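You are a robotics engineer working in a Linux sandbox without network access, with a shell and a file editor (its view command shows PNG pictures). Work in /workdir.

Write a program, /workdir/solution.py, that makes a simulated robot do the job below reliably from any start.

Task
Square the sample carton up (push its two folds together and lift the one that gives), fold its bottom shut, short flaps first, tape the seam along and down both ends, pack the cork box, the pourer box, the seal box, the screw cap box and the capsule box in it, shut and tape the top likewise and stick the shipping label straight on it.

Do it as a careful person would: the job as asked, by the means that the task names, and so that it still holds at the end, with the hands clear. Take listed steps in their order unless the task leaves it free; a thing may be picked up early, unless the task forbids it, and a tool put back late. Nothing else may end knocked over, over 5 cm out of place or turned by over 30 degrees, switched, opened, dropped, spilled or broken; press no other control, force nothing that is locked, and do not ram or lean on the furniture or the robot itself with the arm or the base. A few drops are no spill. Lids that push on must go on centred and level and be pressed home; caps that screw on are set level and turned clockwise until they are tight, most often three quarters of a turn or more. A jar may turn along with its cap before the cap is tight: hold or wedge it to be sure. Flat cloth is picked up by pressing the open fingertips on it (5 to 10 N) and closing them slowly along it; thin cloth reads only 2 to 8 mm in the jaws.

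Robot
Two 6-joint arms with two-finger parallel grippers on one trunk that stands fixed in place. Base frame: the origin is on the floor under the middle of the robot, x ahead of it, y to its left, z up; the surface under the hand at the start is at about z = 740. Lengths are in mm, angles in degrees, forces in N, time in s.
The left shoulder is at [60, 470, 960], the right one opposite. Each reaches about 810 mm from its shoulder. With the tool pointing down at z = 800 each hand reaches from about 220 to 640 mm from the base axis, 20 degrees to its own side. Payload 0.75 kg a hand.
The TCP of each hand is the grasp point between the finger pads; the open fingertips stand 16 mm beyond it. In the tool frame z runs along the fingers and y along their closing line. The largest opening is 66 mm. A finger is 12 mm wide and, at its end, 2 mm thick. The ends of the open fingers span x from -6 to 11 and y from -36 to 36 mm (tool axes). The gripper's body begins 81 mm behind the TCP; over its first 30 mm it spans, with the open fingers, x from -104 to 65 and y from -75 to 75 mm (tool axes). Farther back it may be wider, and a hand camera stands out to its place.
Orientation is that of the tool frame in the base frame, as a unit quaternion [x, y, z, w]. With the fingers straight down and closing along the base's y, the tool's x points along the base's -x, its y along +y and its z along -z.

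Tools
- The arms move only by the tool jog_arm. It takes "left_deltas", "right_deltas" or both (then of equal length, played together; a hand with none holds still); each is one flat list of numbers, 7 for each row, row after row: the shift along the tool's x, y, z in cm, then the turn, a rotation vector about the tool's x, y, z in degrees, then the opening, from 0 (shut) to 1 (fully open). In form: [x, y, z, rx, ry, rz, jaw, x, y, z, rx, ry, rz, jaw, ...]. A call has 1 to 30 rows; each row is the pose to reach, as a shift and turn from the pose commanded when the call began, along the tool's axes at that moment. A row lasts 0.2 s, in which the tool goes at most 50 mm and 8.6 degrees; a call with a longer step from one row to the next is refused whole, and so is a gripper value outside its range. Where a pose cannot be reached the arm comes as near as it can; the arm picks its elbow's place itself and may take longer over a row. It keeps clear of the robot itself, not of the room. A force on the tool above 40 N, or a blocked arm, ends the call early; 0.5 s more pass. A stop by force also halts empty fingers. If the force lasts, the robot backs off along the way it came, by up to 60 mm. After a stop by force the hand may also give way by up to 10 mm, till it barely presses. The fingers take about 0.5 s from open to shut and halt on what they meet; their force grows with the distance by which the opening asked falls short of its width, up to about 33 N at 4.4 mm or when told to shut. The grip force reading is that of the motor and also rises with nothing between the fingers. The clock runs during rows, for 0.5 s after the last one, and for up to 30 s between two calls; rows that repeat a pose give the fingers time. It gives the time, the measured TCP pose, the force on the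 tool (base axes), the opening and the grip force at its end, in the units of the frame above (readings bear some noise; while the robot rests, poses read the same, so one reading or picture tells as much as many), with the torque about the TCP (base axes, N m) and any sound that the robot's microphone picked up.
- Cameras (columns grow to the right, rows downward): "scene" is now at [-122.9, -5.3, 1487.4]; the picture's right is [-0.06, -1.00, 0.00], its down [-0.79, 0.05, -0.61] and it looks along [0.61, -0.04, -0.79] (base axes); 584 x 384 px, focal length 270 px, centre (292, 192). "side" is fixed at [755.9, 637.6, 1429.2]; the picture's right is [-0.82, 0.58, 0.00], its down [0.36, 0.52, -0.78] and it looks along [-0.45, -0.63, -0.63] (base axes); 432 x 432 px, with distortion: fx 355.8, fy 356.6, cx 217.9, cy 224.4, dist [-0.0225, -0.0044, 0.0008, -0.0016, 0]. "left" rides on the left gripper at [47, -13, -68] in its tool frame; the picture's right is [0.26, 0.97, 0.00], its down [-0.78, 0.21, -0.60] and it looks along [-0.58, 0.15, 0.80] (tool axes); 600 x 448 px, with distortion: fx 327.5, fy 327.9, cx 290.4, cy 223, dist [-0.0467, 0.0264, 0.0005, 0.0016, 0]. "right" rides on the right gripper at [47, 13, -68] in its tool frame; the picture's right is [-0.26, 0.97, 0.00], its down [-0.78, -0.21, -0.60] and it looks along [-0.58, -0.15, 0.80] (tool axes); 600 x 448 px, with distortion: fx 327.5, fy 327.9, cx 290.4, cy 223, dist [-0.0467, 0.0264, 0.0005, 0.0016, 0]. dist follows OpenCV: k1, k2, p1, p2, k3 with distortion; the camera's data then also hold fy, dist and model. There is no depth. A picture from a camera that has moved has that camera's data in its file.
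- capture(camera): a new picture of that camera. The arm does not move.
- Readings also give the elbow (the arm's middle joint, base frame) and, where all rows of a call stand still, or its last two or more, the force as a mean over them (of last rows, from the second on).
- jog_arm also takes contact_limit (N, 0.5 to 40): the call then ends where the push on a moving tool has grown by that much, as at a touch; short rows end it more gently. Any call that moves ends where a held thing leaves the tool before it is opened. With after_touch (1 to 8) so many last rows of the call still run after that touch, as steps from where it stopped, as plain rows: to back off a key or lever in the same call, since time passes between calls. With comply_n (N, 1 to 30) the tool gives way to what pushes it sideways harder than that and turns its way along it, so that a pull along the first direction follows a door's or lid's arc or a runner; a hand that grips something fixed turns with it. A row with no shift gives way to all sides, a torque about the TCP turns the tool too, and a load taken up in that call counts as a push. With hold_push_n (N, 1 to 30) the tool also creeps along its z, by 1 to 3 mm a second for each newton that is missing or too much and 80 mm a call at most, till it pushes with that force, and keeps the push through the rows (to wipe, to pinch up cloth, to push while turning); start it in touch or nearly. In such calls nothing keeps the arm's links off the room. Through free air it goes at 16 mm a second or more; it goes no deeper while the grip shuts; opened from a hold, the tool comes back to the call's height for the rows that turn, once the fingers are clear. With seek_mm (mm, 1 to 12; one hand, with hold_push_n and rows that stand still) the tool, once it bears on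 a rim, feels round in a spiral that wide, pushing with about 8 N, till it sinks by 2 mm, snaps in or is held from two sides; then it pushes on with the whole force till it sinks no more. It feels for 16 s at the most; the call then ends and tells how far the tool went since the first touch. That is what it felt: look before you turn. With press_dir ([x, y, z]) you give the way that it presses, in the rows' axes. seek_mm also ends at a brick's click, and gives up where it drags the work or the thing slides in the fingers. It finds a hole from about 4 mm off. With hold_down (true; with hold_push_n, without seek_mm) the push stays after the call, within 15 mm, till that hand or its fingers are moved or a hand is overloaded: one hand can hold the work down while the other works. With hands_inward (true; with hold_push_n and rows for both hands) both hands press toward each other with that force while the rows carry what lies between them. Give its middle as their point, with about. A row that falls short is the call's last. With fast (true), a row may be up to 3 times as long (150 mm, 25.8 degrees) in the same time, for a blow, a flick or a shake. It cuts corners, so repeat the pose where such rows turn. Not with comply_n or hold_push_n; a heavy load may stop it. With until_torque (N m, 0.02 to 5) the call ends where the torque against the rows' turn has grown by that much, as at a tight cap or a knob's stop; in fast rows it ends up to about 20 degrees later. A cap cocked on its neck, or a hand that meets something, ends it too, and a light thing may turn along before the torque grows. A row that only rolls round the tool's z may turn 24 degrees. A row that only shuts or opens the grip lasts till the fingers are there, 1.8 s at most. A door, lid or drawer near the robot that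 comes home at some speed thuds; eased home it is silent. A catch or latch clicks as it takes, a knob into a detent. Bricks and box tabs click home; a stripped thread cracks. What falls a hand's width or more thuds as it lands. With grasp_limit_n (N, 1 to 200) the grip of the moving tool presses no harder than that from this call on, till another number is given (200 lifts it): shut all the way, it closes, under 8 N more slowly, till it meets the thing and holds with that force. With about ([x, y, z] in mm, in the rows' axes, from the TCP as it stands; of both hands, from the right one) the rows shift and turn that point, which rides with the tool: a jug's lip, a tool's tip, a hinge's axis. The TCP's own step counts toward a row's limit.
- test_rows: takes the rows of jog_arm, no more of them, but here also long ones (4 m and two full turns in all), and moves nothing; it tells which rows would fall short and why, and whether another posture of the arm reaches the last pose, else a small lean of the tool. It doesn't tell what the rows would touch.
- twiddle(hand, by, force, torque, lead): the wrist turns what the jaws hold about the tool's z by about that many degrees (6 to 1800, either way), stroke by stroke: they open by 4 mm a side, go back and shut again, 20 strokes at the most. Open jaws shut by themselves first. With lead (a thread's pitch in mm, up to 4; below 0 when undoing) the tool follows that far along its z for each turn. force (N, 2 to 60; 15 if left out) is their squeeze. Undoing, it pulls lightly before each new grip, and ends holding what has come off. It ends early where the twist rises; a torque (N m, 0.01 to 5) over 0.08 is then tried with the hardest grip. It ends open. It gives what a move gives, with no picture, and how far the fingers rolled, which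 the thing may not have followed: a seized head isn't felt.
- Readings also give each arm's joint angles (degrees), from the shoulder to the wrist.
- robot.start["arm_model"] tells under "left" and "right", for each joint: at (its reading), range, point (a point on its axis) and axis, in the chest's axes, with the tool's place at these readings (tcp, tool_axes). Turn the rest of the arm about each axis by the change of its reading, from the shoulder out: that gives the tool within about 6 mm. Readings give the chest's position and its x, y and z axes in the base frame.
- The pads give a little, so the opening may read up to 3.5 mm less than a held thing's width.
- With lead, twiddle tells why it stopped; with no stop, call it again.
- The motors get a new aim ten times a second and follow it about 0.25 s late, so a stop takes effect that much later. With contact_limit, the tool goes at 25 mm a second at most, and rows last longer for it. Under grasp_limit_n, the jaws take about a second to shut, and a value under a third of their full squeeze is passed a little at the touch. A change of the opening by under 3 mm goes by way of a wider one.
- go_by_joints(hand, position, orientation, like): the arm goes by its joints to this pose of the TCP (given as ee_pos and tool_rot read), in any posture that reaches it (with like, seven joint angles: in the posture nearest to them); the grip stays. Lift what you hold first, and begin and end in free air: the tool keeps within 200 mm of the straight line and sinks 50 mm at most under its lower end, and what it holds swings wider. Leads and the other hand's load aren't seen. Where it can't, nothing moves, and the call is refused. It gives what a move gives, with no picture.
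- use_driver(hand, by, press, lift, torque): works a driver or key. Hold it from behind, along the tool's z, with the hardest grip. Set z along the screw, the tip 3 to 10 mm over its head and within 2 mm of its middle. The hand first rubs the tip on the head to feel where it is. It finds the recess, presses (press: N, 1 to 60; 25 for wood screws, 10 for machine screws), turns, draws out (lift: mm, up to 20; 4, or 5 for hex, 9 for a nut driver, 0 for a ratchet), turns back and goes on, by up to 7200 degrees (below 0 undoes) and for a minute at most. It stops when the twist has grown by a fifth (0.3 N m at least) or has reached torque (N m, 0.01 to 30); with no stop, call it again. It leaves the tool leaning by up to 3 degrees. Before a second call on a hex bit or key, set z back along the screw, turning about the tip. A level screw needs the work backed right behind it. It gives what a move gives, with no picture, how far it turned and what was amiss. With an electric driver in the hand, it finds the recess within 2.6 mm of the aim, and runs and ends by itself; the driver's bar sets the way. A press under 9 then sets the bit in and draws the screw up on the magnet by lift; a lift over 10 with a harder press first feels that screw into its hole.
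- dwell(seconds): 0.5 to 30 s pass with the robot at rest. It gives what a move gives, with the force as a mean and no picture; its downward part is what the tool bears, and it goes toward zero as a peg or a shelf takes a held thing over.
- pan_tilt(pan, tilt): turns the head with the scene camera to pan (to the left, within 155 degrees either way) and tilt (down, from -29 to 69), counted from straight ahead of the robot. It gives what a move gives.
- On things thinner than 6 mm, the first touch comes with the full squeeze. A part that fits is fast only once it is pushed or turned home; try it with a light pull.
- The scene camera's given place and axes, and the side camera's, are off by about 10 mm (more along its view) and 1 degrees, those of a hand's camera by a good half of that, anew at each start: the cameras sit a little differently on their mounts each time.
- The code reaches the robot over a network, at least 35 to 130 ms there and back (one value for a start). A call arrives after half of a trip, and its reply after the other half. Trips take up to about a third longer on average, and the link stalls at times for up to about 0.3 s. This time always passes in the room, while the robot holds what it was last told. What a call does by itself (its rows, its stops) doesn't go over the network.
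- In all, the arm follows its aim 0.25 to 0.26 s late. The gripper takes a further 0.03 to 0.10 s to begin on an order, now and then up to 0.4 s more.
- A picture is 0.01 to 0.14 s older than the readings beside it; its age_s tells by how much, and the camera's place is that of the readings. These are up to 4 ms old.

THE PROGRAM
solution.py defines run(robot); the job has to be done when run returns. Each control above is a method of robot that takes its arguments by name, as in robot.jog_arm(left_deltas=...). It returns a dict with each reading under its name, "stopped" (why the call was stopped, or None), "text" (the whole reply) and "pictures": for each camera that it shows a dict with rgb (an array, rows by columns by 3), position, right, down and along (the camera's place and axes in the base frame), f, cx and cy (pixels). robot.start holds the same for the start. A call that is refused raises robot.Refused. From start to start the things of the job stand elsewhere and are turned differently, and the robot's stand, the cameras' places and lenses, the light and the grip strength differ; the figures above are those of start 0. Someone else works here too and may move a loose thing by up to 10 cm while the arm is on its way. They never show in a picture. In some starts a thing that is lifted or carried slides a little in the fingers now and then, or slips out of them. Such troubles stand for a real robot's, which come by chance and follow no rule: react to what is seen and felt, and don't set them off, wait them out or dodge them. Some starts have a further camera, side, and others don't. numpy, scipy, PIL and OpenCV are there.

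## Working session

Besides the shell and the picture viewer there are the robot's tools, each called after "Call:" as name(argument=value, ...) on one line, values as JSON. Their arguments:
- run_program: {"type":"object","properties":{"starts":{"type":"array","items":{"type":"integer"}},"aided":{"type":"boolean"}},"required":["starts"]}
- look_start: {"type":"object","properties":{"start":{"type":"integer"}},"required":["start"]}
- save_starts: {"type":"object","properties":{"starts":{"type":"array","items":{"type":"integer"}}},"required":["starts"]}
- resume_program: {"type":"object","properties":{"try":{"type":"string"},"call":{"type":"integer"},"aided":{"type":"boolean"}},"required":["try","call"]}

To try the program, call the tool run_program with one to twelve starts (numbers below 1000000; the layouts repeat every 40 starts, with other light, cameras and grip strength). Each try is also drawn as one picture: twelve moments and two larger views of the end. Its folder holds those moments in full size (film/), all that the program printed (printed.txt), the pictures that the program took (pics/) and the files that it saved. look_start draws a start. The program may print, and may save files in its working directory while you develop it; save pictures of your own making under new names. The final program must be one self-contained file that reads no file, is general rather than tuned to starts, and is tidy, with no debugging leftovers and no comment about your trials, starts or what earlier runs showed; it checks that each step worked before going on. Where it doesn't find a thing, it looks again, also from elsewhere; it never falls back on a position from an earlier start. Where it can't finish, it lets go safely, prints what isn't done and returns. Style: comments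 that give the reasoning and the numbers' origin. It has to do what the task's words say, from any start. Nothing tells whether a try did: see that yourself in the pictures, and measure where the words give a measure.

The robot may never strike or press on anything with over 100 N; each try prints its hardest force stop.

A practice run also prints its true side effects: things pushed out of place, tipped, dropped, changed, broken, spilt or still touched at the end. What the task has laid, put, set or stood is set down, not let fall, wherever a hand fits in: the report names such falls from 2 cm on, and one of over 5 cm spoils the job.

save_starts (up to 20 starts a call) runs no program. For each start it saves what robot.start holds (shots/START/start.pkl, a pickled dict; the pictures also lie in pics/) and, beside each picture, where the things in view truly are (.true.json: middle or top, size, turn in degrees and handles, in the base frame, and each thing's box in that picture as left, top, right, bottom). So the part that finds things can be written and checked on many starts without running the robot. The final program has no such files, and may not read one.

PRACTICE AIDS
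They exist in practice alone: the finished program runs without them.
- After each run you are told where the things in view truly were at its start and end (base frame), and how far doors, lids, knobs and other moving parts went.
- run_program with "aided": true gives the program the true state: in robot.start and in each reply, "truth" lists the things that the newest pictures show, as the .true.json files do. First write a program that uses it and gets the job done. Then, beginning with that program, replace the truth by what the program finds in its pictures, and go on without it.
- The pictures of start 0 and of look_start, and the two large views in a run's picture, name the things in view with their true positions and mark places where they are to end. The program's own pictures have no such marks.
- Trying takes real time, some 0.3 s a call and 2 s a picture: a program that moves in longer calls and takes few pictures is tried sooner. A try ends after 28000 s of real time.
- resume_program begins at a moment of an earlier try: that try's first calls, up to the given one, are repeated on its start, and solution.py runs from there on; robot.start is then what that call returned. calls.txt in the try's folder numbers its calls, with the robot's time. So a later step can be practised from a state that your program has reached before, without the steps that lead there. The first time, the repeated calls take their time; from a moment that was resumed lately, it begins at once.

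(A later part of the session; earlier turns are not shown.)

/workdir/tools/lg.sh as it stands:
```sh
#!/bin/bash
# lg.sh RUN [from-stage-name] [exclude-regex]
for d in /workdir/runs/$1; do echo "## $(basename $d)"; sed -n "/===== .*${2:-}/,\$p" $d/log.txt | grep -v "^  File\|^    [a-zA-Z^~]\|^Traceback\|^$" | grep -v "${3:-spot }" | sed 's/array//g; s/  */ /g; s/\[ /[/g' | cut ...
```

```bash
cd /workdir && cat src/arms.py src/body.py src/job.py
```

```text
from kin import *
from collections import namedtuple
from itertools import product

# ---- Driving the soft arms ----

HANDS = ("left", "right")
# Each joint's stiffness (N m per radian) and the angle by which its friction holds it back. Like the figures in sag(), they
# are fitted to the difference between command and reading over many postures.
STIFF = np.array([90.0, 135.0, 120.0, 35.0, 55.0, 10.0])
RUB = np.radians([0.08, 0.23, 0.22, 0.12, 0.13, 0.12])

# A row of a call: the joints wanted, the way each is turning (-1 to 1), the pose sent for that, the opening and the push.
Row = namedtuple("Row", "goal way sent jaw push")
# A station on a hand's way: the true pose, the force to exert there and the opening. What is left out stays as it was.
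Stop = namedtuple("Stop", "pose push jaw", defaults=(None, None, None))
FREE, FINGERTIP = np.zeros(3), np.array([0, 0, 16.0])

class Stuck(Exception):
    """A step cannot go on as planned."""

def as_stop(station):
    return station if isinstance(station, Stop) else Stop(station)

def sag(hand, q):
    """How far each joint gives under the weight of the links beyond it: degrees for a level link, times its lever."""
    T, P, A = fk(hand, q, True)
    lever = lambda v, j: np.cross(v, UP) @ A[j]
    up, fore, z = unit(P[2] - P[0]), unit(P[3] - P[2]), T[:3, 2]
    return np.radians([0, 0.81 * lever(up, 1) + 0.72 * lever(fore, 1) + 0.14 * lever(z, 1),
                       0.33 * lever(fore, 2) + 0.15 * lever(z, 2), 0.5 * lever(z, 3), 0.2 * lever(z, 4), 0])

def give(hand, q, force, point):
    """How far the joints give under a force at this point of the tool."""
    return jac(hand, q).T @ np.r_[force, np.cross(fk(hand, q)[:3, :3] @ point, force)] * 1e-3 / STIFF

class Arms:
    """Takes true poses and forces and works out what has to be commanded for them. The force reading is mostly friction, so
    pushes are made by commanding beyond the contact, and a hand's lag behind its goal serves as the sense of touch."""
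    def __init__(self, robot):
        self.robot, self.last, self.calls = robot, robot.start, 0
        self.offset = {h: np.zeros(6) for h in HANDS}  # true joint angles less the readings
        self.goal = {h: self.joints(h) for h in HANDS}
        self.sent = {h: fk(h, self.goal[h]) for h in HANDS}  # jog_arm's rows count from this pose
        self.way = {h: np.zeros(6) for h in HANDS}
        self.trim = {h: np.zeros(6) for h in HANDS}  # what settle() has added to the command
        self.load = {h: None for h in HANDS}  # weight held, and where it acts in the tool frame
        self.push = {h: np.zeros(3) for h in HANDS}
        self.point = {h: FINGERTIP for h in HANDS}  # where the push acts
        self.jaw = {h: 1.0 for h in HANDS}

    def call(self, name, **kw):
        self.calls += 1
        try:
            reply = getattr(self.robot, name)(**kw)
        except self.robot.Refused as reason:
            raise Stuck(f"{name} is refused: {reason}")
        if "left_ee_pos" in reply:
            self.last = reply
        return reply

    def read_joints(self, h):
        """The joints read in tenths of a degree, a millimetre at the hand; the finer position reading sharpens them."""
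        q = q_of(h, self.last[h + "_joint angles"])
        err = np.r_[self.last[h + "_ee_pos"] + SHOULDER[h] - RATED_SHOULDER[h] - fk(h, q)[:3, 3], 0, 0, 0]
        J = jac(h, q) * np.array([1, 1, 1, 500, 500, 500])[:, None]
        return q + np.linalg.solve(J.T @ J + 2e4 * np.eye(6), J.T @ err)

    def recalibrate(self, h, offset, shift):
        self.goal[h] = self.goal[h] + offset - self.offset[h]
        self.sent[h] = shifted(self.sent[h], RATED_SHOULDER[h] + shift - SHOULDER[h])
        self.offset[h], SHOULDER[h] = offset, RATED_SHOULDER[h] + shift

    def joints(self, h):
        return self.read_joints(h) + self.offset[h]

    def tcp(self, h):
        return fk(h, self.joints(h))

    def want(self, h):
        return fk(h, self.goal[h])

    def opening(self, h):
        return self.last[h + "_opening"]

    def command(self, h, q, way, push):
        """The pose to send so that the arm comes to rest at q with this push. Friction grows by 0.42 of the load on a joint."""
        weight, at = self.load[h] or (0, np.zeros(3))
        borne = sag(h, q) + give(h, q, weight * UP, at)
        return fk(h, q - self.offset[h] + self.trim[h] + borne + give(h, q, push, self.point[h]) + way * (RUB + 0.42 * np.abs(borne)))

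    def play(self, paths, jaws=None, hold=0, pushes=None, **opts):
        """paths: hand -> true joint angles, row by row; jaws and pushes: hand -> one value, or one for each row. The last row
        is repeated `hold` times. Returns why the robot stopped early, or None."""
        jaws, pushes = jaws or {}, pushes or {}
        hands = [h for h in HANDS if h in paths or h in jaws or h in pushes]
        rows = {h: [] for h in hands}
        last = {h: Row(self.goal[h], self.way[h], self.sent[h], self.jaw[h], self.push[h]) for h in hands}
        lists = {h: (paths.get(h) or [self.goal[h]], np.atleast_1d(jaws.get(h, self.jaw[h])), np.atleast_2d(pushes.get(h, self.push[h]))) for h in hands}
        for i in range(max(len(values) for h in hands for values in lists[h]) + hold):
            new = {}
            for h in hands:
                q, jaw, push = (values[min(i, len(values) - 1)] for values in lists[h])
                way = np.clip(last[h].way + (q - last[h].goal) / np.radians(0.12), -1, 1)
                new[h] = Row(q, way, self.command(h, q, way, push), float(jaw), push)
            # jog_arm refuses steps of over 50 mm or 8.6 degrees.
            parts = max(int(np.ceil(max(d / 48, a / 8.3, 1e-6))) for d, a in (gap(last[h].sent, new[h].sent) for h in hands))
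            for h, f in product(hands, np.arange(1, parts + 1) / parts):
                rows[h].append(new[h]._replace(goal=last[h].goal + f * (new[h].goal - last[h].goal), sent=blend(last[h].sent, new[h].sent, f)))
            last = new
        for a in range(0, len(rows[hands[0]]), 30):
            deltas = {}
            for h in hands:
                steps = [(inv(self.sent[h]) @ row.sent, row.jaw) for row in rows[h][a:a + 30]]
                deltas[h + "_deltas"] = [float(x) for D, jaw in steps for x in (*D[:3, 3] / 10, *Rot.from_matrix(D[:3, :3]).as_rotvec(degrees=True), jaw)]
            reply = self.call("jog_arm", **deltas, **opts)
            for h in hands:
                self.goal[h], self.way[h], self.sent[h], self.jaw[h], self.push[h] = rows[h][a:a + 30][-1]
            self.report(reply)
            if reply["stopped"]:
                for h in hands:
                    self.way[h], self.push[h] = np.zeros(6), np.zeros(3)
                    self.resync(h)
                return reply["stopped"]

    def resync(self, h):
        """Take where the arm is as its goal, as the robot does after a stop."""
        self.goal[h], self.trim[h] = self.joints(h), np.zeros(6)
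        self.sent[h] = self.command(h, self.goal[h], self.way[h], self.push[h])

    def report(self, reply):
        extra = [l for l in reply["text"].split("\n") if not l.startswith(("t:", "left_", "left joints", "right_", "right joints", "chest", "head", "stops so", "stopped in"))]
        if extra or reply["stopped"]:
            print("call", self.calls, reply["stopped"], extra)

    def move(self, step=25.0, deg=7.0, hold=0, **ways):
        """Lead the hands in step along straight lines through their stops (poses or Stops). A row covers `step` mm, `deg`
        degrees, 3 N or a quarter of the jaws' travel at most. Returns why the robot stopped early, or None."""
        ways = {h: [as_stop(w) for w in (way if isinstance(way, list) else [way])] for h, way in ways.items()}
        now = {h: Stop(self.want(h), self.push[h], self.jaw[h]) for h in ways}
        paths, pushes, jaws = ({h: [] for h in ways} for _ in range(3))
        for stops in zip(*ways.values()):
            to = {h: Stop(*(old if new is None else new for old, new in zip(now[h], stop))) for h, stop in zip(ways, stops)}
            rows = max(max(*np.divide(gap(now[h].pose, to[h].pose), (step, deg)), np.linalg.norm(to[h].push - now[h].push) / 3,
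                           abs(to[h].jaw - now[h].jaw) * 4, 0.01) for h in ways)
            for h, f in product(ways, np.linspace(0, 1, int(np.ceil(rows - 1e-6)) + 1)[1:]):
                q = self.joints_for(h, blend(now[h].pose, to[h].pose, f))
                if np.abs(q - (paths[h] or [self.goal[h]])[-1]).max() > 0.9:
                    raise Stuck(f"the {h} wrist would have to flip")
                paths[h].append(q)
                pushes[h].append(now[h].push + f * (to[h].push - now[h].push))
                jaws[h].append(now[h].jaw + f * (to[h].jaw - now[h].jaw))
            now = to
        return self.play(paths, jaws, hold, pushes)

    def joints_for(self, h, T):
        q = ik(h, T)
        if q is None or margin(q - self.offset[h]) < -1:
            raise Stuck(f"the {h} hand cannot reach {T[:3, 3].round()}")
        return q

    def grip(self, hold=3, opts=None, **jaws):
        return self.play({}, jaws, hold, **(opts or {}))

    def settle(self, *hands, tol=1.0):
        """Work off what the model of sag and friction has left. Adding 0.8 of the error each time does not overshoot."""
        for _ in range(3 if tol > 0.7 else 6):
            off = [h for h in hands if gap(self.tcp(h), self.want(h))[0] > tol]
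            if not off:
                return
            for h in off:
                self.trim[h] = self.trim[h] + 0.8 * (self.goal[h] - self.joints(h))
            self.play({h: [self.goal[h]] for h in off}, hold=1)
from kin import *
from scipy.spatial.distance import cdist

# ---- Shapes of the robot, the carton and the tape gun ----

TABLE = 740.0

def lattice(*ranges, step=15.0):
    """Points on the surface of a cuboid."""
    axes = [np.linspace(a, b, max(2, int(np.ceil(abs(b - a) / step)) + 1)) for a, b in ranges]
    P = np.stack(np.meshgrid(*axes, indexing="ij"), -1).reshape(-1, 3)
    return P[np.any((P == P.min(0)) | (P == P.max(0)), 1)]

def finger_points():
    """A finger is a wedge: 13 x 2 mm at its end, 50 x 27 mm from 61 mm behind that."""
    P = []
    for z in (16, 8, -2, -12, -23, -34, -45, -57):
        f = min((16 - z) / 61, 1)
        for x in np.linspace(-4 - 21 * f, 9 + 16 * f, 2 if f < 0.2 else 3):
            P += [[x, 0, z], [x, 2 + 25 * f, z]]
    return np.array(P)

FINGER = finger_points()
# The jaws' rail, the hand camera, the larger camera opposite, its bracket and the wrist, as they show in the pictures.
PALM = np.vstack([lattice((-22, 22), (-76, 76), (-92, -68), step=24), lattice((45, 65), (-22, 22), (-92, -64), step=22),
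                  lattice((-112, -65), (-25, 25), (-135, -92), step=25), lattice((-65, 45), (-15, 15), (-125, -95), step=30),
                  lattice((-32, 32), (-36, 36), (-230, -92), step=36)])
LINK_RADIUS = 32.0

def hand_points(opening, spare=0):
    """The gripper's skin in the tool frame, without the last `spare` mm of the fingers."""
    F = FINGER[FINGER[:, 2] <= 16 - spare] + [0, opening / 2, 0]
    return np.vstack([F, F * [1, -1, 1], PALM])

def link_points(hand, q):
    """Points along the middle of the forearm and the upper arm."""
    P = fk(hand, q, True)[1]
    return np.vstack([np.linspace(P[2], P[3], 9), np.linspace(P[0], P[2], 5)[1:-1]])

def skin(blocks, step=20.0):
    return np.vstack([apply(T, lattice(*[(-s / 2, s / 2) for s in size], step=step)) for T, size in blocks])

class Blocks:
    """Cuboids, each a (pose of its middle, size), and the distance of points from them; inside it counts below 0."""
    def __init__(self, blocks):
        self.axes = np.hstack([T[:3, :3] for T, _ in blocks])
        self.origin = np.hstack([T[:3, 3] @ T[:3, :3] for T, _ in blocks])
        self.half = np.hstack([size for _, size in blocks]) / 2

    def distances(self, P):
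        d = (np.abs(P @ self.axes - self.origin) - self.half).reshape(len(P), -1, 3)
        out = np.maximum(d, 0)
        return np.sqrt(np.einsum("ijk,ijk->ij", out, out)) + np.minimum(d.max(2), 0)

    def distance(self, P):
        return self.distances(P).min()

# The table, the robot's platform, the head's mast and the two shoulders' bases.
FIXED = [(pose([600, 0, TABLE - 50]), [1000, 2400, 100]), (pose([-90, 0, 785]), [500, 1300, 100]),
         (pose([-190, 0, 1200]), [120, 120, 800]), (pose([30, 470, 875]), [190, 130, 90]), (pose([30, -470, 875]), [190, 130, 90])]
# The robot stops a hand 22 mm short of its platform's front (as test_rows tells), and it goes by its readings for that.
GUARDED = Blocks([(pose([-78, 0, 786]), [500, 1300, 100])])

# The carton between the middles of its walls. The short flaps' creases lie 3.5 mm inside the long ones' at either end.
LENGTH, WIDTH, FLAP, CARD = 244.0, 173.0, 86.0, 3.2
LONG_WALL, SHORT_WALL = 101.0, 94.0
# Height of the upper long creases: bottom up it stands on its open top flaps, upright on its shut bottom.
BOTTOM_UP, UPRIGHT = FLAP + LONG_WALL, CARD / 2 + LONG_WALL

class Carton:
    """The opened carton standing on the table. u runs along the seam, away from the left arm; v across it; z up from the
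    long flaps' creases. flaps: how far each upper flap is folded in; skew: how far the corners are from square."""
    def __init__(self, x, y, yaw, rim, flaps=(0, 0, 0, 0), skew=0):
        self.x, self.y, self.yaw, self.rim, self.flaps, self.skew = x, y, yaw, rim, tuple(flaps), skew
        self.T = pose([x, y, TABLE + rim], yawed(yaw))
        self.u, self.v = self.T[:3, 0], self.T[:3, 1]

    def at(self, u, v, z):
        return apply(self.T, [u, v, z])

    def folded(self, *flaps):
        return Carton(self.x, self.y, self.yaw, self.rim, flaps)

    def placed(self, x, y, yaw, skew=0):
        return Carton(x, y, yaw, self.rim, self.flaps, skew)

    def hinge(self, k):
        """Frame on the crease of flap k (0, 1: short at -u, +u; 2, 3: long at -v, +v): x along it, y inward, z up."""
        across = yawed(-self.skew)[:, 1] * WIDTH / 2
        p, a = (((-LENGTH / 2, 0, -3.5), -90 - self.skew), ((LENGTH / 2, 0, -3.5), 90 - self.skew), (-across, 0), (across, 180))[k]
        return self.T @ pose(p, yawed(a))

    def on_flap(self, k, angle, r, along=0, off=0):
        """The point `off` the outer face of flap k, r from its crease, when it is folded in by that angle; `along` is its v or u."""
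        return apply(self.hinge(k) @ pose([0, 0, 0], rx(np.radians(-angle))), [along * (-1, 1, 1, -1)[k], -CARD / 2 - off, r])

    def blocks(self):
        out = []
        for k, angle in enumerate(self.flaps):
            H, width, depth = self.hinge(k), (WIDTH, LENGTH)[k > 1], self.rim - 3.5 * (k < 2)
            out.append((H @ pose([0, 0, -depth / 2]), [width, CARD, depth]))
            out.append((H @ pose([0, 0, 0], rx(np.radians(-angle))) @ pose([0, 0, FLAP / 2]), [width - 4, CARD, FLAP]))
        return out

# Gun frame: origin in the roller's middle, x along the handle toward the roller, y to the side where the tape runs, z along
# the roller. The blocks are the handle, the head, and four that make up the roll.
ROLLER = 12.0
GUN = ([(pose([-229, -34, 0]), [132, 22, 28]), (pose([-26, -10, 0]), [60, 36, 56])]
       + [(pose([-103, -61, 0], yawed(a)), [99, 41, 58]) for a in (0, 45, 90, 135)])
from label import *

# ---- The job ----

def near(x, y, yaw, xs, ys, yaws):
    """Places around this one, the nearest first."""
    steps = sorted(product(xs, ys, yaws), key=lambda d: np.hypot(d[0], d[1]) + 3 * abs(d[2]))
    return [np.add([x, y, yaw], d) for d in steps]

def low_points(poses, opening):
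    """Where the hand comes low enough to meet a box (40 mm high)."""
    P = np.vstack([apply(T, hand_points(opening)) for T in poses])
    return P[P[:, 2] < TABLE + 55]

def swept(C, carry, step, margin=0):
    """The points through which the carton passes in a carry."""
    shell = apply(inv(middle(C)), skin([(T, np.add(size, 2 * margin)) for T, size in C.blocks()], step))
    return np.vstack([apply(M, shell) for M in carry.frames])

class Job(Labeller):
    def fixtures(self):
        """The things that have to stay where they are. The boxes can be set aside, so the plans leave them out."""
        return Blocks([block for name in ("gun", "label", "leaflet") for block in self.things[name]])

    def rate_taping(self, x, floor):
        """Here the carton is taped both ways up, and its top flaps are folded."""
        C, room = Carton(*x, BOTTOM_UP), self.room(["flat carton", "carton", "gun", *BOXES])
        value = min(self.fixtures().distance(skin(C.blocks(), 40)) - 15, self.inside_table(C.at(-LENGTH / 2, -WIDTH / 2, 0)) / 5 + 14)
        gun, upright = np.vstack([hand_points(22), apply(inv(GUN_HUNG), skin(GUN, 40))]), Carton(*x, UPRIGHT)
        ways = [[gun_over(D, *stop[:3]) @ GUN_HUNG for stage in tape_way() for stop in stage.stops] for D in (C, upright)]
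        checks = [lambda way=way: self.rate("right", way, gun, room, floor) + 6 for way in ways] + [lambda: self.rate("left", poses_of(pressing_way(C)), hand_points(66), room, floor)]
        checks += [lambda h=h: self.best_flap_style(upright, h, room)[0] for h in HANDS]
        return least(value, floor, checks + [lambda: self.rate_carries([(upright, shifting(upright, upright))], 99, floor) + 4])

    def rate_carries(self, carries, value, floor):
        room = self.room(["flat carton", "carton", *BOXES])
        checks = [lambda c=c: self.fixtures().distance(swept(*c, 40)) - 10 for c in carries]
        return least(value, floor, checks + [lambda c=c, h=h: best_of(*self.carry_options(h, *c, room))[0] for c in carries for h in HANDS])

    def to_taping(self, C):
        return shifting(C, self.taping)

    def rate_folding(self, x, floor):
        """Here its bottom flaps are folded, and later it is turned over."""
        C, room = Carton(*x, BOTTOM_UP, SPRUNG), self.room(["flat carton", "carton", *BOXES])
        value = least(self.inside_table(C.at(0, -WIDTH / 2, 0)), floor, [lambda h=h: self.best_flap_style(C, h, room)[0] for h in HANDS])
        taped = C.folded(*SHUT)
        value = min(value, self.fixtures().distance(swept(taped, overturning(taped, Carton(*x, UPRIGHT)), 40)) - 8)
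        return self.rate_carries([(C, self.to_taping(C))], value, floor)

    def packing_carries(self, x):
        """x: the packing place, and whether the carton goes there while it is turned over or only afterwards."""
        taped, packing = self.folding.folded(*SHUT), Carton(*x[:3], UPRIGHT)
        landing = packing if x[3] else packing.placed(x[0], self.folding.y, self.folding.yaw)
        return [(taped, overturning(taped, landing)), (packing, self.to_taping(packing))] + [(landing, shifting(landing, packing))] * (not x[3])

    def rate_packing(self, x, floor):
        """The left hand reaches the far slots if the carton's middle is within about 600 mm of its shoulder."""
        C = Carton(*x[:3], UPRIGHT)
        return self.rate_carries(self.packing_carries(x), min(self.inside_table(C.at(0, -40, 0)), (612 - np.hypot(*(x[:2] - SHOULDER["left"][:2]))) / 3), floor)

    def lay_out(self):
        """Choose where the carton is taped, folded and packed, and gather the points near the table that it and the left hand
        will pass. Each search begins where, by the arms' kinematics, that step has the most reserve on an empty table."""
        self.taping = Carton(*self.choose("tape the carton", near(370, -190, -49, range(-15, 46, 15), range(-20, 41, 10), range(-6, 7, 3)), self.rate_taping, 10), BOTTOM_UP)
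        self.folding = Carton(*self.choose("fold the carton", near(360, -130, -90, range(-30, 61, 15), range(-30, 31, 15), (-5, 0, 5)), self.rate_folding, 10), BOTTOM_UP)
        places = near(355, -40, -77, range(-45, 46, 15), range(-30, 46, 15), (-8, 0, 8))
        x = self.choose("pack the carton", [np.r_[place, direct] for direct in (1, 0) for place in places], self.rate_packing, 5)
        self.packing, self.landing = Carton(*x[:3], UPRIGHT), self.packing_carries(x)[0][1].result
        room, points = self.room(["flat carton", *BOXES]), []
        for C, carry in [(self.folding, self.to_taping(self.folding)), *self.packing_carries(x)]:
            P, style = swept(C, carry, 25, 15), best_of(*self.carry_options("left", C, carry, room))[1]
            points += [P[P[:, 2] < TABLE + 50], low_points(poses_of(carry_way("left", carry, *style)), 66)]
        self.keep_out = self.later = np.vstack(points)
        self.gun_home, self.gape = self.where["gun"], 2.0

    def make_room(self):
        """Set the boxes aside that are in the way, and drag the flat carton to where both hands can work on it."""
        x, reserve = self.flat_place()
        for _ in range(4):
            now, room = self.where["flat carton"], self.room(["flat carton", *BOXES])
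            if travel(now, x) < 4 or self.rate_flat(now, -99) > max(reserve - 5, 0):
                x = now
            F, footprints = on_table(x), [skin(bulk("flat carton", y), 25) for y in np.linspace(now, x, 5)]
            ways = [(fold_way(F, "left", self.best_fold(F, "left", room)[1]), 0), (poses_of(raise_way(F, self.folding, "left", self.best_raise(F, "left", room)[1])), 66)]
            self.keep_out = np.vstack([self.later, *footprints, *(low_points(*way) for way in ways)])
            self.clear()
            if x is now:
                return
            self.drag(x)

    def look_round(self):
        """See what has been moved meanwhile."""
        views = [self.view("scene")]
        for name in ("gun", "label", *BOXES):
            if name in self.things or name in BOXES and name in self.where:
                self.spot(name, views, 0.6)
        if self.carton:
            self.follow_carton(views, *[SPRUNG] * (self.carton.flaps == SHUT))
        else:
            (self.follow_lying if self.gape > 10 else self.follow_flat)(views)
        for name in set(BOXES) & set(self.where) - set(self.things):
            self.retrieve(name)

    def withdraw(self):
        """Set a box that is still in the jaws down where it was taken, let go of all else and park the arms."""
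        for h, (name, way) in list(self.holding.items()):
            with suppress(Stuck):
                self.release(h, name, [shifted(T, 2 * UP) for T in way[::-1]])
                self.put(name, self.where[name])
        self.holding.clear()
        self.let_go()
        self.park()

    def persist(self, step, tries=3):
        """Do a step; where it gets stuck, let go, see how things lie now and begin it again."""
        for left in reversed(range(tries)):
            try:
                return step()
            except Stuck as trouble:
                if not left:
                    raise
                self.note("trouble", trouble, None)
                print(f"Trying again, as {trouble}.")
                self.withdraw()
                self.look_round()

    def try_to(self, step):
        """Like persist, for a step without which the job may still go on."""
        try:
            self.persist(step, 2)
        except Stuck as trouble:
            print(f"Going on, although {trouble}.")
            self.withdraw()

    def square(self):
        def once():
            while self.gape < 30:
                height = next(heights, None)
                if not height:
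                    raise Stuck("the flat carton does not open")
                self.make_room()
                self.open_up(height)
            self.stand_up()

        # The right fold's notch lies about 10 mm over the table; further tries go a little above and below that.
        heights = iter((10.5, 10.5, 11, 10, 11.5, 10.5, 9.5, 12))
        self.persist(once, 5)
        self.keep_out = self.later

    def move_carton(self, make):
        def once():
            self.clear()
            self.carry(make)

        self.look_round()
        self.persist(once)

    def close_bottom(self):
        self.persist(lambda: self.shut_flaps(self.folding), 2)
        self.move_carton(self.to_taping)

    def close_top(self):
        self.move_carton(self.to_taping)
        self.persist(lambda: self.shut_flaps(self.taping), 2)

    def seal(self):
        """Tape the upper seam, again if the pictures show a bare stretch, and see that the gun ends where it lay."""
        def once():
            if "gun" not in self.things:
                self.try_to(self.recover_gun)
            if self.carton.flaps == SHUT and not self.bare_stretches():
                return
            if travel([self.carton.x, self.carton.y, self.carton.yaw], [self.taping.x, self.taping.y, self.taping.yaw]) > 25:
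                self.carry(self.to_taping)
            self.press_shut()
            with ExitStack() as afterwards:
                afterwards.callback(self.lift_left)
                self.spot_carton([self.peek("right", self.carton.at(60, 0, -30), (260, 400)), self.view("scene")])
                self.take_gun()
                afterwards.callback(self.put_gun_back)
                self.tape(next(asides))
            self.follow_carton(self.glance(*HANDS), SPRUNG)
            bare = self.bare_stretches()
            if bare:
                raise Stuck("the tape does not take on the " + " and the ".join(bare))

        def tidy_up():
            if "gun" not in self.things:
                self.recover_gun()
            if travel(self.where["gun"], self.gun_home) > 40:
                self.take_gun()
                self.put_gun_back()

        asides = iter((0, 4, -6, 8, 0))
        self.persist(once, 5)
        self.try_to(tidy_up)

    def turn_over(self):
        """At the taping place the left wrist would flip in the turn, so the carton first goes back to the folding place."""
        self.move_carton(lambda C: shifting(C, self.folding))
        self.move_carton(lambda C: (overturning if C.rim == BOTTOM_UP else shifting)(C, self.landing))
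        if self.landing.y != self.packing.y:
            self.move_carton(lambda C: shifting(C, self.packing))

    def fill(self):
        def once():
            if not all(self.slot_plan(name, self.carton)[2] for name in BOXES if name in self.where):
                self.carry(lambda C: shifting(C, self.packing))
            self.park("right")
            for name in BOXES:
                if name in self.where:
                    self.pack(name)

        self.persist(once, 6)

    def label(self):
        """Try again as long as the label has stayed on its feeder."""
        def once():
            self.stick_label(self.take_label())
            self.park("left")
            return self.label_turn()

        for _ in range(3):
            self.look_round()
            turned = self.persist(once)
            self.park()
            if turned is not None or self.spot("label", [self.view("scene")], 0.6) is None:
                break
        if turned is None or abs(turned) > 8:
            raise Stuck("the label is not on the carton" if turned is None else f"the label lies {turned:.0f} degrees askew")

def run(robot):
    job = Job(robot)
    steps = [("find the things", job.survey), ("plan the work", job.lay_out), ("square the carton up", job.square), ("fold its bottom shut", job.close_bottom),
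             ("tape the bottom", job.seal), ("turn the carton over", job.turn_over), ("pack the boxes", job.fill), ("shut the top", job.close_top),
             ("tape the top", job.seal), ("stick the label on", job.label)]
    for k, (_, step) in enumerate(steps):
        try:
            step()
        except Stuck as trouble:
            with suppress(Stuck):
                job.withdraw()
            print(f"Stopped, as {trouble}. Not done: " + ", ".join(what for what, _ in steps[k:]) + ".")
            return
    print("The carton is packed, taped and labelled.")
```

```bash
cd /workdir && cat src/handle.py
```

```text
from flaps import *

# ---- Taping ----

def grip_on_gun(slant, at=-202, deep=7):
    """The TCP in the gun's frame: across the handle, `at` along it, the fingers at this slant to it."""
    return pose([at, -34, deep], ry(np.radians(90 - slant)))

def rocked(grip, rock):
    """The same once the gun has rocked by that angle about the fingers' axis."""
    return grip @ pose([0, 0, 0], yawed(-rock))

# The gun is too heavy in front for the jaws alone. It is taken with the fingers slanting forward; lifted, it tips in them until
# the handle's end lies against the hand camera's bracket, at a slant of 35 degrees, and there it sits firmly.
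HUNG = np.array([35.5, -202, 7])
GUN_HUNG, GUN_WEIGHT, GUN_MIDDLE = grip_on_gun(*HUNG), 3.0, np.array([-141, -52, 0])
GunGrip = namedtuple("GunGrip", "slant askew")
# The roll, and the roller with the tape that runs to it.
GUN_PARTS = [Part((*CARDBOARD, "red", "yellow"), drum(-103, -61, 53.5, -24.5, 24.5)),
             Part(CARDBOARD, np.vstack([drum(0, 0, ROLLER, -24, 24), corners((-62, -60), (-30, -28), (-24, 24))]))]

def gun_over(C, u, z, lean, v=0):
    """The gun with its roller at (u, v, z) of the carton, on its way toward -u; lean 0 is nose down, above 0 the handle trails."""
    a, b = -cosd(lean) * UP - sind(lean) * C.u, sind(lean) * UP - cosd(lean) * C.u
    return pose(C.at(u, v, z), np.column_stack([a, b, np.cross(a, b)]))

# face: the outward normal (u, v, z) of the face that the roller is on or near; stops: (u, z, lean, share of the full push).
Stage = namedtuple("Stage", "name face stops")
FAR_END, TOP, NEAR_END = np.array([1, 0, 0]), np.array([0, 0, 1]), np.array([-1, 0, 0])
# The tape takes from about 4.5 N on. On an end wall that push rocks the gun by some 8 degrees; on top the roller
# drags with about 1.5 N.
PUSH, ROCK, DRAG = 6.5, 8.0, 1.5

def tape_way():
    """One strip: up the far end wall, along the seam, down the near wall, where tipping the gun back and pulling cuts it.

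    On the walls the gun leans as far as the arm allows, and on top so that the push passes through the grip. On a face the
    roller's middle is 14 mm from the card's. It catches on the carton's edges, so it goes round them through the air."""
    return [Stage("near", FAR_END, [(150, -60, 45, 0)]),
            Stage("near", FAR_END, [(143, -60, 45, 0)]),
            Stage("touch", FAR_END, [(136, -60, 45, 0), (136, -60, 45, 1)]),
            *(Stage("roll", FAR_END, [(136, z, 45, 1)]) for z in (-38, -12)),
            Stage("over", FAR_END, [(136, 2, 45, 0.9), (134, 18, 37, 0.4), (118, 27, 18, 0), (98, 27, -6, 0)]),
            Stage("near", TOP, [(94, 19, -10, 0)]),
            Stage("roll", TOP, [(92, 14, -10, 0), (90, 14, -10, 1), (65, 14, -10, 1)]),
            *(Stage("roll", TOP, [(u, 14, -10, 1)]) for u in (20, -25, -72, -113)),
            Stage("round", NEAR_END, [(-117, 14, -14, 0), (-126, 22, -32, 0), (-144, 10, -50, 0), (-149, -14, -58, 0)]),
            Stage("near", NEAR_END, [(-142, -18, -58, 0)]),
            Stage("touch", NEAR_END, [(-136, -18, -58, 0), (-136, -18, -58, 1)]),
            *(Stage("roll", NEAR_END, [(-136, z, -58, 1)]) for z in (-45, -72)),
            Stage("cut", NEAR_END, [(-139, -72, -58, 0), (-148, -70, -38, 0), (-200, -60, -33, 0), (-230, -30, -28, 0)])]

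def handle_of(x):
    """Where the handle of the gun at x lies."""
    return np.r_[apply(gun_frame(x), [-275, -34, 0])[:2], x[2]]

def over_handle(x, ahead, z, roll, tilt):
    """The jaws across the line of the handle at x, pointing down and by `tilt` toward the gun's nose."""
    return pose(apply(on_table(x), [ahead, 0, z]), aimed(x[2], 90 - tilt, roll))

def steadying(C, u, azimuth, pitch, roll):
    """The left fingertips on a long flap, far enough from the seam for the gun (29 mm to either side) to pass."""
    return tip_at(C.at(u, 62, CARD / 2), aimed(C.yaw + azimuth, pitch, roll))

class Taper(Folder):
    def gun_way(self, G, grip, pivot=None):
        """The hand over its grip on the gun that lies at G: 60 mm up, down at it, and high enough for the hanging gun."""
        T = swung(G @ grip_on_gun(grip.slant), apply(G, grip_on_gun(grip.slant)[:3, 3] if pivot is None else pivot), UP, grip.askew)
        return [shifted(T, z * UP) for z in (60, 0, 110 + 3 * (grip.slant - 50))]

    def gun_grips(self, G, pivot=None):
        """The grips, and their rating. Where the gun points straight away from the shoulder, the forearm would have to roll past
        its stop; then the hand comes a little askew. Near the shoulder or the platform it comes more steeply."""
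        def rate(grip, floor):
            way = self.gun_way(G, grip, pivot)
            if self.ease("right", way) < -40:
                return -50
            postures = [ik("right", T) - self.offset["right"] for T in way]
            return min(*map(margin, postures), self.guard_gap("right", fk("right", postures[1]), hand_points(53)),
                       (np.linalg.norm(wrist("right", way[1])) - 190) / 2)

        return [GunGrip(slant, askew) for slant in (50, 56, 62, 68) for askew in (0, 4, -4, 8, -8, 12, -12)], rate

    def gun_grip(self, G, pivot=None):
        return self.choose("reach the tape gun", *self.gun_grips(G, pivot), 4)

    def take_gun(self):
        """Hold it lightly at first, so that it tips into its seat as it rises, and only then with full force."""
        h, frame = "right", lambda: gun_frame(self.where["gun"])
        if "gun" not in self.things:
            raise Stuck("the tape gun does not lie ready")
        plan = lambda: {h: self.gun_way(frame(), self.gun_grip(frame()))}
        self.approach(plan, {h: 0.8}, frame, lambda views: self.follow("gun", h, views))
        way = plan()[h]
        self.go(h, way[0])
        self.lead("the way to the gun", right=way[:2], step=12)
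        self.grip(right=0.0, hold=5, opts=dict(grasp_limit_n=13))
        del self.things["gun"]
        self.hang_gun(HUNG)
        self.lead("the gun", right=way[2], step=10)
        self.grip(right=0.0, hold=3, opts=dict(grasp_limit_n=200))
        self.check_gun()

    def check_gun(self):
        """The handle is 22 mm thick, and pries the jaws a little wider under load."""
        if not 17 < self.opening("right") < 30:
            raise Stuck("the tape gun is not in the jaws")

    def sight_gun(self, slide):
        """The tape has to lie within about 10 mm of the seam, and the gun may slide in the jaws (by about `slide` mm). The left
        camera looks along the seam at the roller and the roll, which tells how it sits. Returns whether they were seen."""
        view, T = self.view("left").behind([apply(B, cuboid(np.add(size, 3))) for B, size in self.carton.blocks()]), self.tcp("right")
        shape = lambda x: moved(T @ inv(rocked(grip_on_gun(*x[:3]), x[3])), GUN_PARTS)
        fit = refine([view], shape, [*self.hung, 0], np.array([4, slide, 3, 3.0]), (30, 12, 4, 2))
        self.note("gun in hand", fit.x.round(1), fit.support * 100)
        if fit.support > 0.35:
            self.hang_gun(fit.x[:3])
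        return fit.support > 0.35

    def put_gun_back(self):
        """The way of taking it, backward: its nose lands first and the table takes the weight over."""
        h, grip = "right", self.gun_grip(gun_frame(self.gun_home), GUN_MIDDLE)
        _, T, high = self.gun_way(gun_frame(self.gun_home), grip, GUN_MIDDLE)
        self.check_gun()
        if self.push[h].any() or self.clearance(h, self.goal[h], self.shape(h), self.room()) < 10:
            self.move(right=[Stop(push=FREE), shifted(self.want(h), 15 * np.sign((self.want(h)[:3, 3] - self.carton.T[:3, 3]) @ self.carton.u) * self.carton.u + 70 * UP)], step=10)
        self.go(h, shifted(high, -10 * UP), pace=0.8)
        self.lead("the table", right=shifted(T, 45 * UP), step=14)
        self.load[h] = (GUN_WEIGHT / 2, self.load[h][1])
        self.move(right=shifted(T, UP), step=8, hold=1)
        self.held[h], self.load[h], self.point[h] = np.zeros((0, 3)), None, FINGERTIP
        self.grip(right=0.7)
        self.lead("the gun", right=shifted(T, 60 * UP), step=15)
        G = T @ inv(grip_on_gun(grip.slant))
        self.put("gun", [*G[:2, 3], heading(G[:3, 0])])
        self.follow("gun", h, self.glance(h))

    def hub_shows(self):
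        """Whether the gun whose handle was found lies on its steel plate, which would else hide most of the roll's red hub."""
        H = on_table(self.where["gun handle"])
        views = [self.peek("right", apply(H, [150, 0, 40]), (240, 400), [0.65 * UP]), self.view("scene")]
        self.where["gun"] = np.r_[apply(H, [275, -34, 0])[:2], heading(H[:3, 0])]
        if self.spot("gun", views, 0.6) is None:
            return False
        hub = apply(on_table(self.where["gun"]), np.vstack([drum(-103, 61, radius, 54, 54) for radius in (12, 26)]))
        kinds = np.concatenate([view.kinds_at(hub) for view in views])
        self.note("hub", np.mean(kinds[kinds > 0] == KINDS.index("red")), None)
        return np.count_nonzero(kinds == KINDS.index("red")) > 0.75 * np.count_nonzero(kinds)

    def relay_gun(self, flip):
        """Held by the very end of its handle, the gun swings freely in the jaws. It is lifted till it hangs straight down and
        laid down in its place, nose first; if the hand rolls half round meanwhile, it comes to lie on its other side."""
        h, room, chosen = "right", self.room(["gun handle"]), {}
        lifting = lambda roll, tilt: [over_handle(self.where["gun handle"], 0, z, roll, t) for z, t in ((115, tilt), (27, tilt), (180, tilt / 2), (340, 0))]

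        def laying(roll, ahead, high, low):
            # The hand goes back in an arc about the nose, until the gun is flat enough for its nose to slide forward.
            arc = ((150, 340, 0), (205, 315, high), (150, 285, high), (80, 255, high), (30, 205, (high + low) / 2), (0, 145, low), (0, 30, low), (0, 115, low))
            return [over_handle(handle_of(self.gun_home), ahead + d, z, roll + 180 * flip, tilt) for d, z, tilt in arc]

        def plan():
            rate = lambda way, floor: self.rate(h, way, hand_points(66), room, floor)
            ups = {roll: best_of([lifting(roll, tilt) for tilt in (0, 20, -20, 35)], rate, 8) for roll in (0, 180)}
            downs = {roll: best_of([laying(roll, *style) for style in product((0, -50, 40, -100), (25, 40), (0, 15, -15))], rate, 8) for roll in (0, 180)}
            roll = self.choose("lay the tape gun back", (0, 180), lambda roll, floor: min(ups[roll][0], downs[roll][0]), 8)
            chosen["down"] = downs[roll][1]
            return {h: ups[roll][1]}

        up = self.approach(plan, {h: 1.0}, lambda: on_table(self.where["gun handle"]), lambda views: self.follow("gun handle", h, views))[h]
        self.lead("the way to the gun", right=up[:2], step=12)
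        self.grip(right=0.0, hold=5, opts=dict(grasp_limit_n=20))
        self.check_gun()
        del self.things["gun handle"]
        self.load[h] = (GUN_WEIGHT, np.zeros(3))
        self.lead("the gun", right=up[2:], step=12)
        self.held[h] = lattice((-40, 40), (-85, 85), (30, 285), step=45)
        self.go(h, chosen["down"][0], pace=0.5)
        self.held[h] = np.zeros((0, 3))
        self.lead("the gun", right=chosen["down"][1:3], step=12, deg=4)
        self.load[h] = (GUN_WEIGHT / 2, np.zeros(3))
        self.lead("the gun", right=chosen["down"][3:-1], step=10, deg=4)
        self.load[h] = None
        self.grip(right=1.0, opts=dict(grasp_limit_n=200))
        self.lead("the gun", right=chosen["down"][-1], step=15)
        self.put("gun handle", [*self.want(h)[:2, 3], self.gun_home[2]])

    def recover_gun(self):
        """Find the gun after it has slipped out of the jaws, and see that it lies as it has to for taking."""
        for _ in range(4):
            self.park()
            self.where.pop("gun handle", None)
            if self.spot("gun handle", [self.view("scene")], 0.6) is None:
                self.put("gun handle", handle_of(self.gun_home))
                self.seek("gun handle", "right")
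            right_side_up = self.hub_shows()
            if right_side_up and best_of(*self.gun_grips(gun_frame(self.where["gun"])), 4)[0] > 0:
                del self.things["gun handle"]
                return
            self.things.pop("gun", None)
            self.relay_gun(flip=not right_side_up)
        raise Stuck("the tape gun does not come to lie on its plate")

    def hang_gun(self, x):
        """From now on the right hand's pushes act at the roller."""
        self.hung, g = x, grip_on_gun(*x)
        self.gun, self.held["right"] = g, apply(inv(g), skin(GUN, 30))
        self.load["right"], self.point["right"] = (GUN_WEIGHT, apply(inv(g), [-110, -50, 0])), inv(g)[:3, 3]

    def pried(self):
        return self.opening("right") - self.handle_width

    def roll(self, face, stops):
        """Lead the roller through these stops; returns its lag behind the last, in the carton's axes. The pads are narrow, so
        on a wall the push rocks the gun about the fingers' axis, and the wrist rolls against that. The jaws tell by how much:
        4 degrees within the pads' give, and 2.9 more for each mm that they are pried apart. Its slant grows by a fifth of that."""
        C, R, (u, z, _, share) = self.carton, self.carton.T[:3, :3], stops[-1]
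        hold = lambda share: rocked(grip_on_gun(*self.hung + [abs(face[0]) * share * self.rock / 5, 0, 0]), -face[0] * share * self.rock)
        push, v = -R @ (PUSH * face + [DRAG * face[2], 0, 0]), self.lanes[face[0]]
        self.lead("the tape", step=8, deg=5, right=[Stop(shifted(gun_over(C, *stop[:3], v), R @ self.bias) @ hold(stop[3]), stop[3] * push) for stop in stops],
                  left=[Stop(push=0.5 * PUSH * max(face[0], 0) * stop[3] * C.u - 10 * UP) for stop in stops])
        self.rock = np.clip(4 + 2.9 * self.pried(), 5, 17) if share * face[0] else ROCK
        if u > -30 and z > 0:
            self.sight_gun(0.3)
        return [u, v, z] - apply(inv(C.T), (self.tcp("right") @ inv(hold(share)))[:3, 3])

    def run_stage(self, stage):
        """The loaded arm strays by a centimetre or more, so most of each stage's error goes into the next one's aim (`bias`).
        Toward the card it is the other way round: the push is as planned when the aim lies where the roller really is.
        A pressed roller is brought only slowly toward +v, since that drags the handle off the bracket."""
        stops, pressed = stage.stops, stage.stops[-1][3]
        held = np.abs(stage.face) * pressed
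        for _ in range(4):
            lag = self.roll(stage.face, stops)
            self.watch(f"{stage.name} {stops[-1][0]} {stops[-1][1]} lag {lag.round()} bias {self.bias.round()}")
            slack, stops = (lag + self.bias) * held, stops[-1:]
            if stage.name == "over" and (self.pried() > 1.4 or lag[0] < -9):
                # It is still held at the carton's edge and has to go higher.
                self.bias = self.bias + [-5, 0, 10]
                continue
            if np.linalg.norm(lag) > 30 and stage.name != "cut":
                break
            self.bias = self.bias + np.minimum(0.8 * lag, [30, 3 if pressed else 30, 30]) * (1 - held) - np.clip(slack, -8, 8)
            if stage.name != "touch" or np.linalg.norm(slack) < 3.5 or self.pried() > 3.5:
                return
        if stage.name != "touch":
            raise Stuck("the tape gun's roller is caught")

    def steady(self):
        """Once the tape holds the flaps, the left hand makes way for the gun and keeps the carton down from the side."""
        C, h = self.carton, "left"
        self.lead("the flap", left=[Stop(push=FREE), Stop(shifted(self.want(h), 25 * UP), jaw=0.0)], step=14)
        way = lambda o: [shifted(steadying(C, *o), z * UP) for z in (25, 3)]
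        options = sorted(((-70, az, pitch, roll) for az in (-60, -50, -70) for pitch in (35, 45) for roll in (0, 180)),
                         key=lambda o: gap(way(o)[0], self.want(h))[1] > 120)
        above, on = way(self.choose("steady the carton", options, lambda o, floor: self.ease(h, way(o))))
        self.go(h, above)
        self.lead("the flap", left=[on, Stop(push=-10 * UP)], step=12)

    def tape(self, aside=0):
        """The gun can only slip in its seat toward -v, and on the walls no camera sees that; so there it aims a little toward +v."""
        self.lanes = {1: 3 + aside, 0: 0, -1: 6 + aside}
        self.go("right", gun_over(self.carton, 125, 45, 20) @ self.gun, pace=0.8)
        if not self.sight_gun(6):
            raise Stuck("the tape gun hangs askew")
        self.lead("the tape gun", right=[gun_over(self.carton, *stop) @ self.gun for stop in ((165, 20, 35), (165, -45, 45))], step=20)
        self.bias, self.rock, self.handle_width = np.zeros(3), ROCK, self.opening("right")
        for stage in tape_way():
            if stage.stops[0][0] == -72:
                self.steady()
            self.run_stage(stage)

    def bare_stretches(self):
        """Look at the seam and both end walls; returns the names of those that show bare card where the tape belongs. The
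        tape is 0.1 to 0.25 redder (log red/green) than the card beside it. On an end wall it must reach 40 mm down."""
        C, across = self.carton, np.r_[-8:9:4, -62:-44:4, 46:63:4]
        self.grip(left=1.0, right=1.0, hold=0)
        views = [self.peek(h, C.at(90 * SIDE[h], 0, -20), (250, 400), (SIDE[h] * C.u, UP)) for h in HANDS] + [self.view("scene")]
        self.follow_carton(views, SPRUNG)
        C, bare = self.carton, []
        faces = {"seam": (UP, [(u, CARD / 2) for u in range(-110, 111, 10)]),
                 **{h + " end": (SIDE[h] * C.u, [(SIDE[h] * (LENGTH + CARD) / 2, z) for z in range(-12, -70, -7)]) for h in HANDS}}
        for name, (normal, stations) in faces.items():
            P, excess = np.array([[C.at(u, v, z) for v in across] for u, z in stations]), np.full(len(stations), -1.0)
            for view in views:
                col, row, inside = view.pixels(P)
                seen, redness = inside & (view.kind[row, col] > 0), view.redness[row, col]
                if unit(view.T[:3, 3] - P.mean((0, 1))) @ normal > 0.25:
                    for k in np.flatnonzero(seen[:, :5].all(1) & (seen[:, 5:].sum(1) > 4)):
                        excess[k] = max(excess[k], np.median(redness[k, :5]) - np.median(redness[k, 5:][seen[k, 5:]]))
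            self.note("tape " + name, (100 * excess).astype(int).tolist(), None)
            if np.count_nonzero(np.abs(excess[:5 if "end" in name else None]) < 0.04) > 1:
                bare.append(name)
        return bare
```

```bash
cd /workdir && W=220 tools/lg.sh 099_start112 2>/dev/null | grep -v "spot label" | head -70; ls runs/099_start112 runs/099_start112/film | head -50; cat tools/views.py
```

```text
## 099_start112
2 ===== 0 survey t 0.0 cpu 0
53 v20 calibration [-1.2 0.9 -2. -13.3 -0.1 -4.3 2. 3.9] 95.1
59 ===== 1 lay_out t 136.2 cpu 10
59 v23 tape the carton [370 -200 -52] 7.9
59 v23 fold the carton [360 -130 -90] 18.7
59 v23 pack the carton [355 -40 -77 1] 8.0
59 ===== 2 square t 136.2 cpu 12
59 v23 square the carton [380. -60. -100.] 12.0
59 v23 pick screw cap Grip(end=0, tilt=0, lean=0, slack=17) 11.3
65 v25 set the screw cap box aside ((400, 340, 0), Grip(end=0, tilt=0, lean=0, slack=8)) 12.0
68 watch over lF[0.4,-0.4,-1.5][1,0,1] rF[2.9,-0.8,-1.9][-4,-1,3] no truth
70 watch down lF[0.3,-0.2,-0.4][0,0,0] rF[2.9,-0.9,-1.9][-4,-1,3] no truth
74 v29 pick cork Grip(end=0, tilt=0, lean=0, slack=17) 7.5
81 v31 set the cork box aside ((520, 340, 0), Grip(end=0, tilt=0, lean=0, slack=8)) 10.5
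85 watch over lF[0.2,-0.0,-0.5][0,0,1] rF[3.2,-1.0,-2.2][-4,-1,4] no truth
87 watch down lF[0.6,-0.1,-2.3][2,-1,4] rF[3.2,-1.0,-2.2][-4,-1,4] no truth
92 v35 pick seal Grip(end=1, tilt=-42, lean=0, slack=17) 3.0
100 v37 set the seal box aside ((300, 120, 270), Grip(end=0, tilt=-42, lean=0, slack=8)) 10.0
105 watch over lF[1.0,2.4,-1.1][0,-4,2] rF[1.1,3.7,-2.9][1,0,6] c[472, -224, 747] yaw -118.7 tilt 89.7 th 2.0 [0, 0, 0, 0]
107 watch down lF[1.0,2.4,-1.1][0,-4,2] rF[-0.6,-2.3,1.0][0,2,0] c[472, -224, 747] yaw -118.7 tilt 89.7 th 2.0 [0, 0, 0, 0]
113 v41 pick seal Grip(end=0, tilt=0, lean=0, slack=17) 10.0
121 v43 set the seal box aside ((300, 280, 90), Grip(end=0, tilt=0, lean=0, slack=8)) 10.0
123 watch over lF[0.1,0.0,-0.8][0,-1,1] rF[1.2,-0.0,2.4][-2,0,-6] c[519, -131, 818] yaw -100.9 tilt 86.2 th 90.0 [0, 0, 0, 0]
125 watch down lF[0.5,-0.9,-2.8][0,0,1] rF[1.4,-0.1,2.4][-3,0,-6] c[519, -131, 818] yaw -100.9 tilt 86.2 th 90.0 [0, 0, 0, 0]
129 v47 drag the carton (0, -35, 25, 40, 0) 3.9
129 v47 drag the carton (0, 0, 25, 50, 180) 13.2
142 v53 drag the carton (70, -35, 0, 40, 180) -72.0
142 v53 trouble there is no way to drag the carton None
147 v54 square the carton [380. -60. -100.] 12.0
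147 v54 drag the carton (70, -35, 0, 40, 180) -72.1
147 v54 trouble there is no way to drag the carton None
152 v55 square the carton [380. -60. -100.] 12.0
152 v55 drag the carton (70, -35, 0, 40, 180) -72.1
152 v55 trouble there is no way to drag the carton None
157 v56 square the carton [380. -60. -100.] 12.0
157 v56 drag the carton (70, -35, 0, 40, 180) -72.1
157 v56 trouble there is no way to drag the carton None
162 v57 square the carton [380. -60. -100.] 12.0
162 v57 drag the carton (70, -35, 0, 40, 180) -72.1
 ~~~~~~~~~~~~~~~^^
 ~~~~^^
 ~~~~~~~~~~~^^^^^^^^^^^^^^^^^^^^^^^^^^^^^^^^^^^^^^^^^^^^^^^^^^^^^^^^^^^^^^^^^^^^^^^^^^^^^^^^^^^^^^^^^^^^^^^^^^^^^^^^^^^
arms.Stuck: there is no way to drag the carton
runs/099_start112:
calls.txt
ck.txt
film
film.png
log.txt
pics
printed.txt
solution.py
view_000.pkl
view_001.pkl
view_002.pkl
view_003.pkl
view_004.pkl
view_005.pkl
view_006.pkl
view_007.pkl
view_008.pkl
view_009.pkl
view_010.pkl
view_011.pkl
view_012.pkl
view_013.pkl
view_014.pkl
view_015.pkl
view_016.pkl
view_017.pkl
view_018.pkl
view_019.pkl
view_020.pkl
view_021.pkl
view_022.pkl
view_023.pkl
view_024.pkl
view_025.pkl
view_026.pkl
view_027.pkl
view_028.pkl
view_029.pkl
view_030.pkl
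view_031.pkl
view_032.pkl
view_033.pkl
view_034.pkl
view_035.pkl
view_036.pkl
view_037.pkl
view_038.pkl
view_039.pkl
view_040.pkl
"""views.py RUN cols width (cam[:a:b] | numbers...) -> tmp/a.png"""
import sys; sys.path[:0]=['/workdir/src','/workdir/dev']
import pickle,glob,cv2,numpy as np
run,cols,w=sys.argv[1],int(sys.argv[2]),int(sys.argv[3]); ims=[]
fs=sorted(glob.glob(f'/workdir/runs/{run}/view_*.pkl'))
def add(i,d):
    im=d['pic']['rgb'][...,::-1]
    if d['cam']=='scene': im=im[70:330,130:478]
    im=cv2.resize(im,(w,w*3//4),interpolation=cv2.INTER_AREA if w<im.shape[1] else cv2.INTER_CUBIC).copy(); cv2.putText(im,f"{i} {d['cam']} c{d['n']}",(5,16),0,0.5,(0,200,0),2); ims.append(im)
for a in sys.argv[4:]:
    if a[0].isalpha():
        cam,lo,hi=(a.split(':')+['0','9999'][a.count(':'):])
        for i,f in enumerate(fs):
            if int(lo)<=i<=int(hi):
                d=pickle.load(open(f,'rb'))
                if d['cam']==cam or cam=='all': add(i,d)
    else: add(int(a)%len(fs),pickle.load(open(fs[int(a)],'rb')))
ims+=[ims[0]*0]*(-len(ims)%cols)
cv2.imwrite('/workdir/tmp/a.png',np.vstack([np.hstack(ims[i:i+cols]) for i in range(0,len(ims),cols)]))
```

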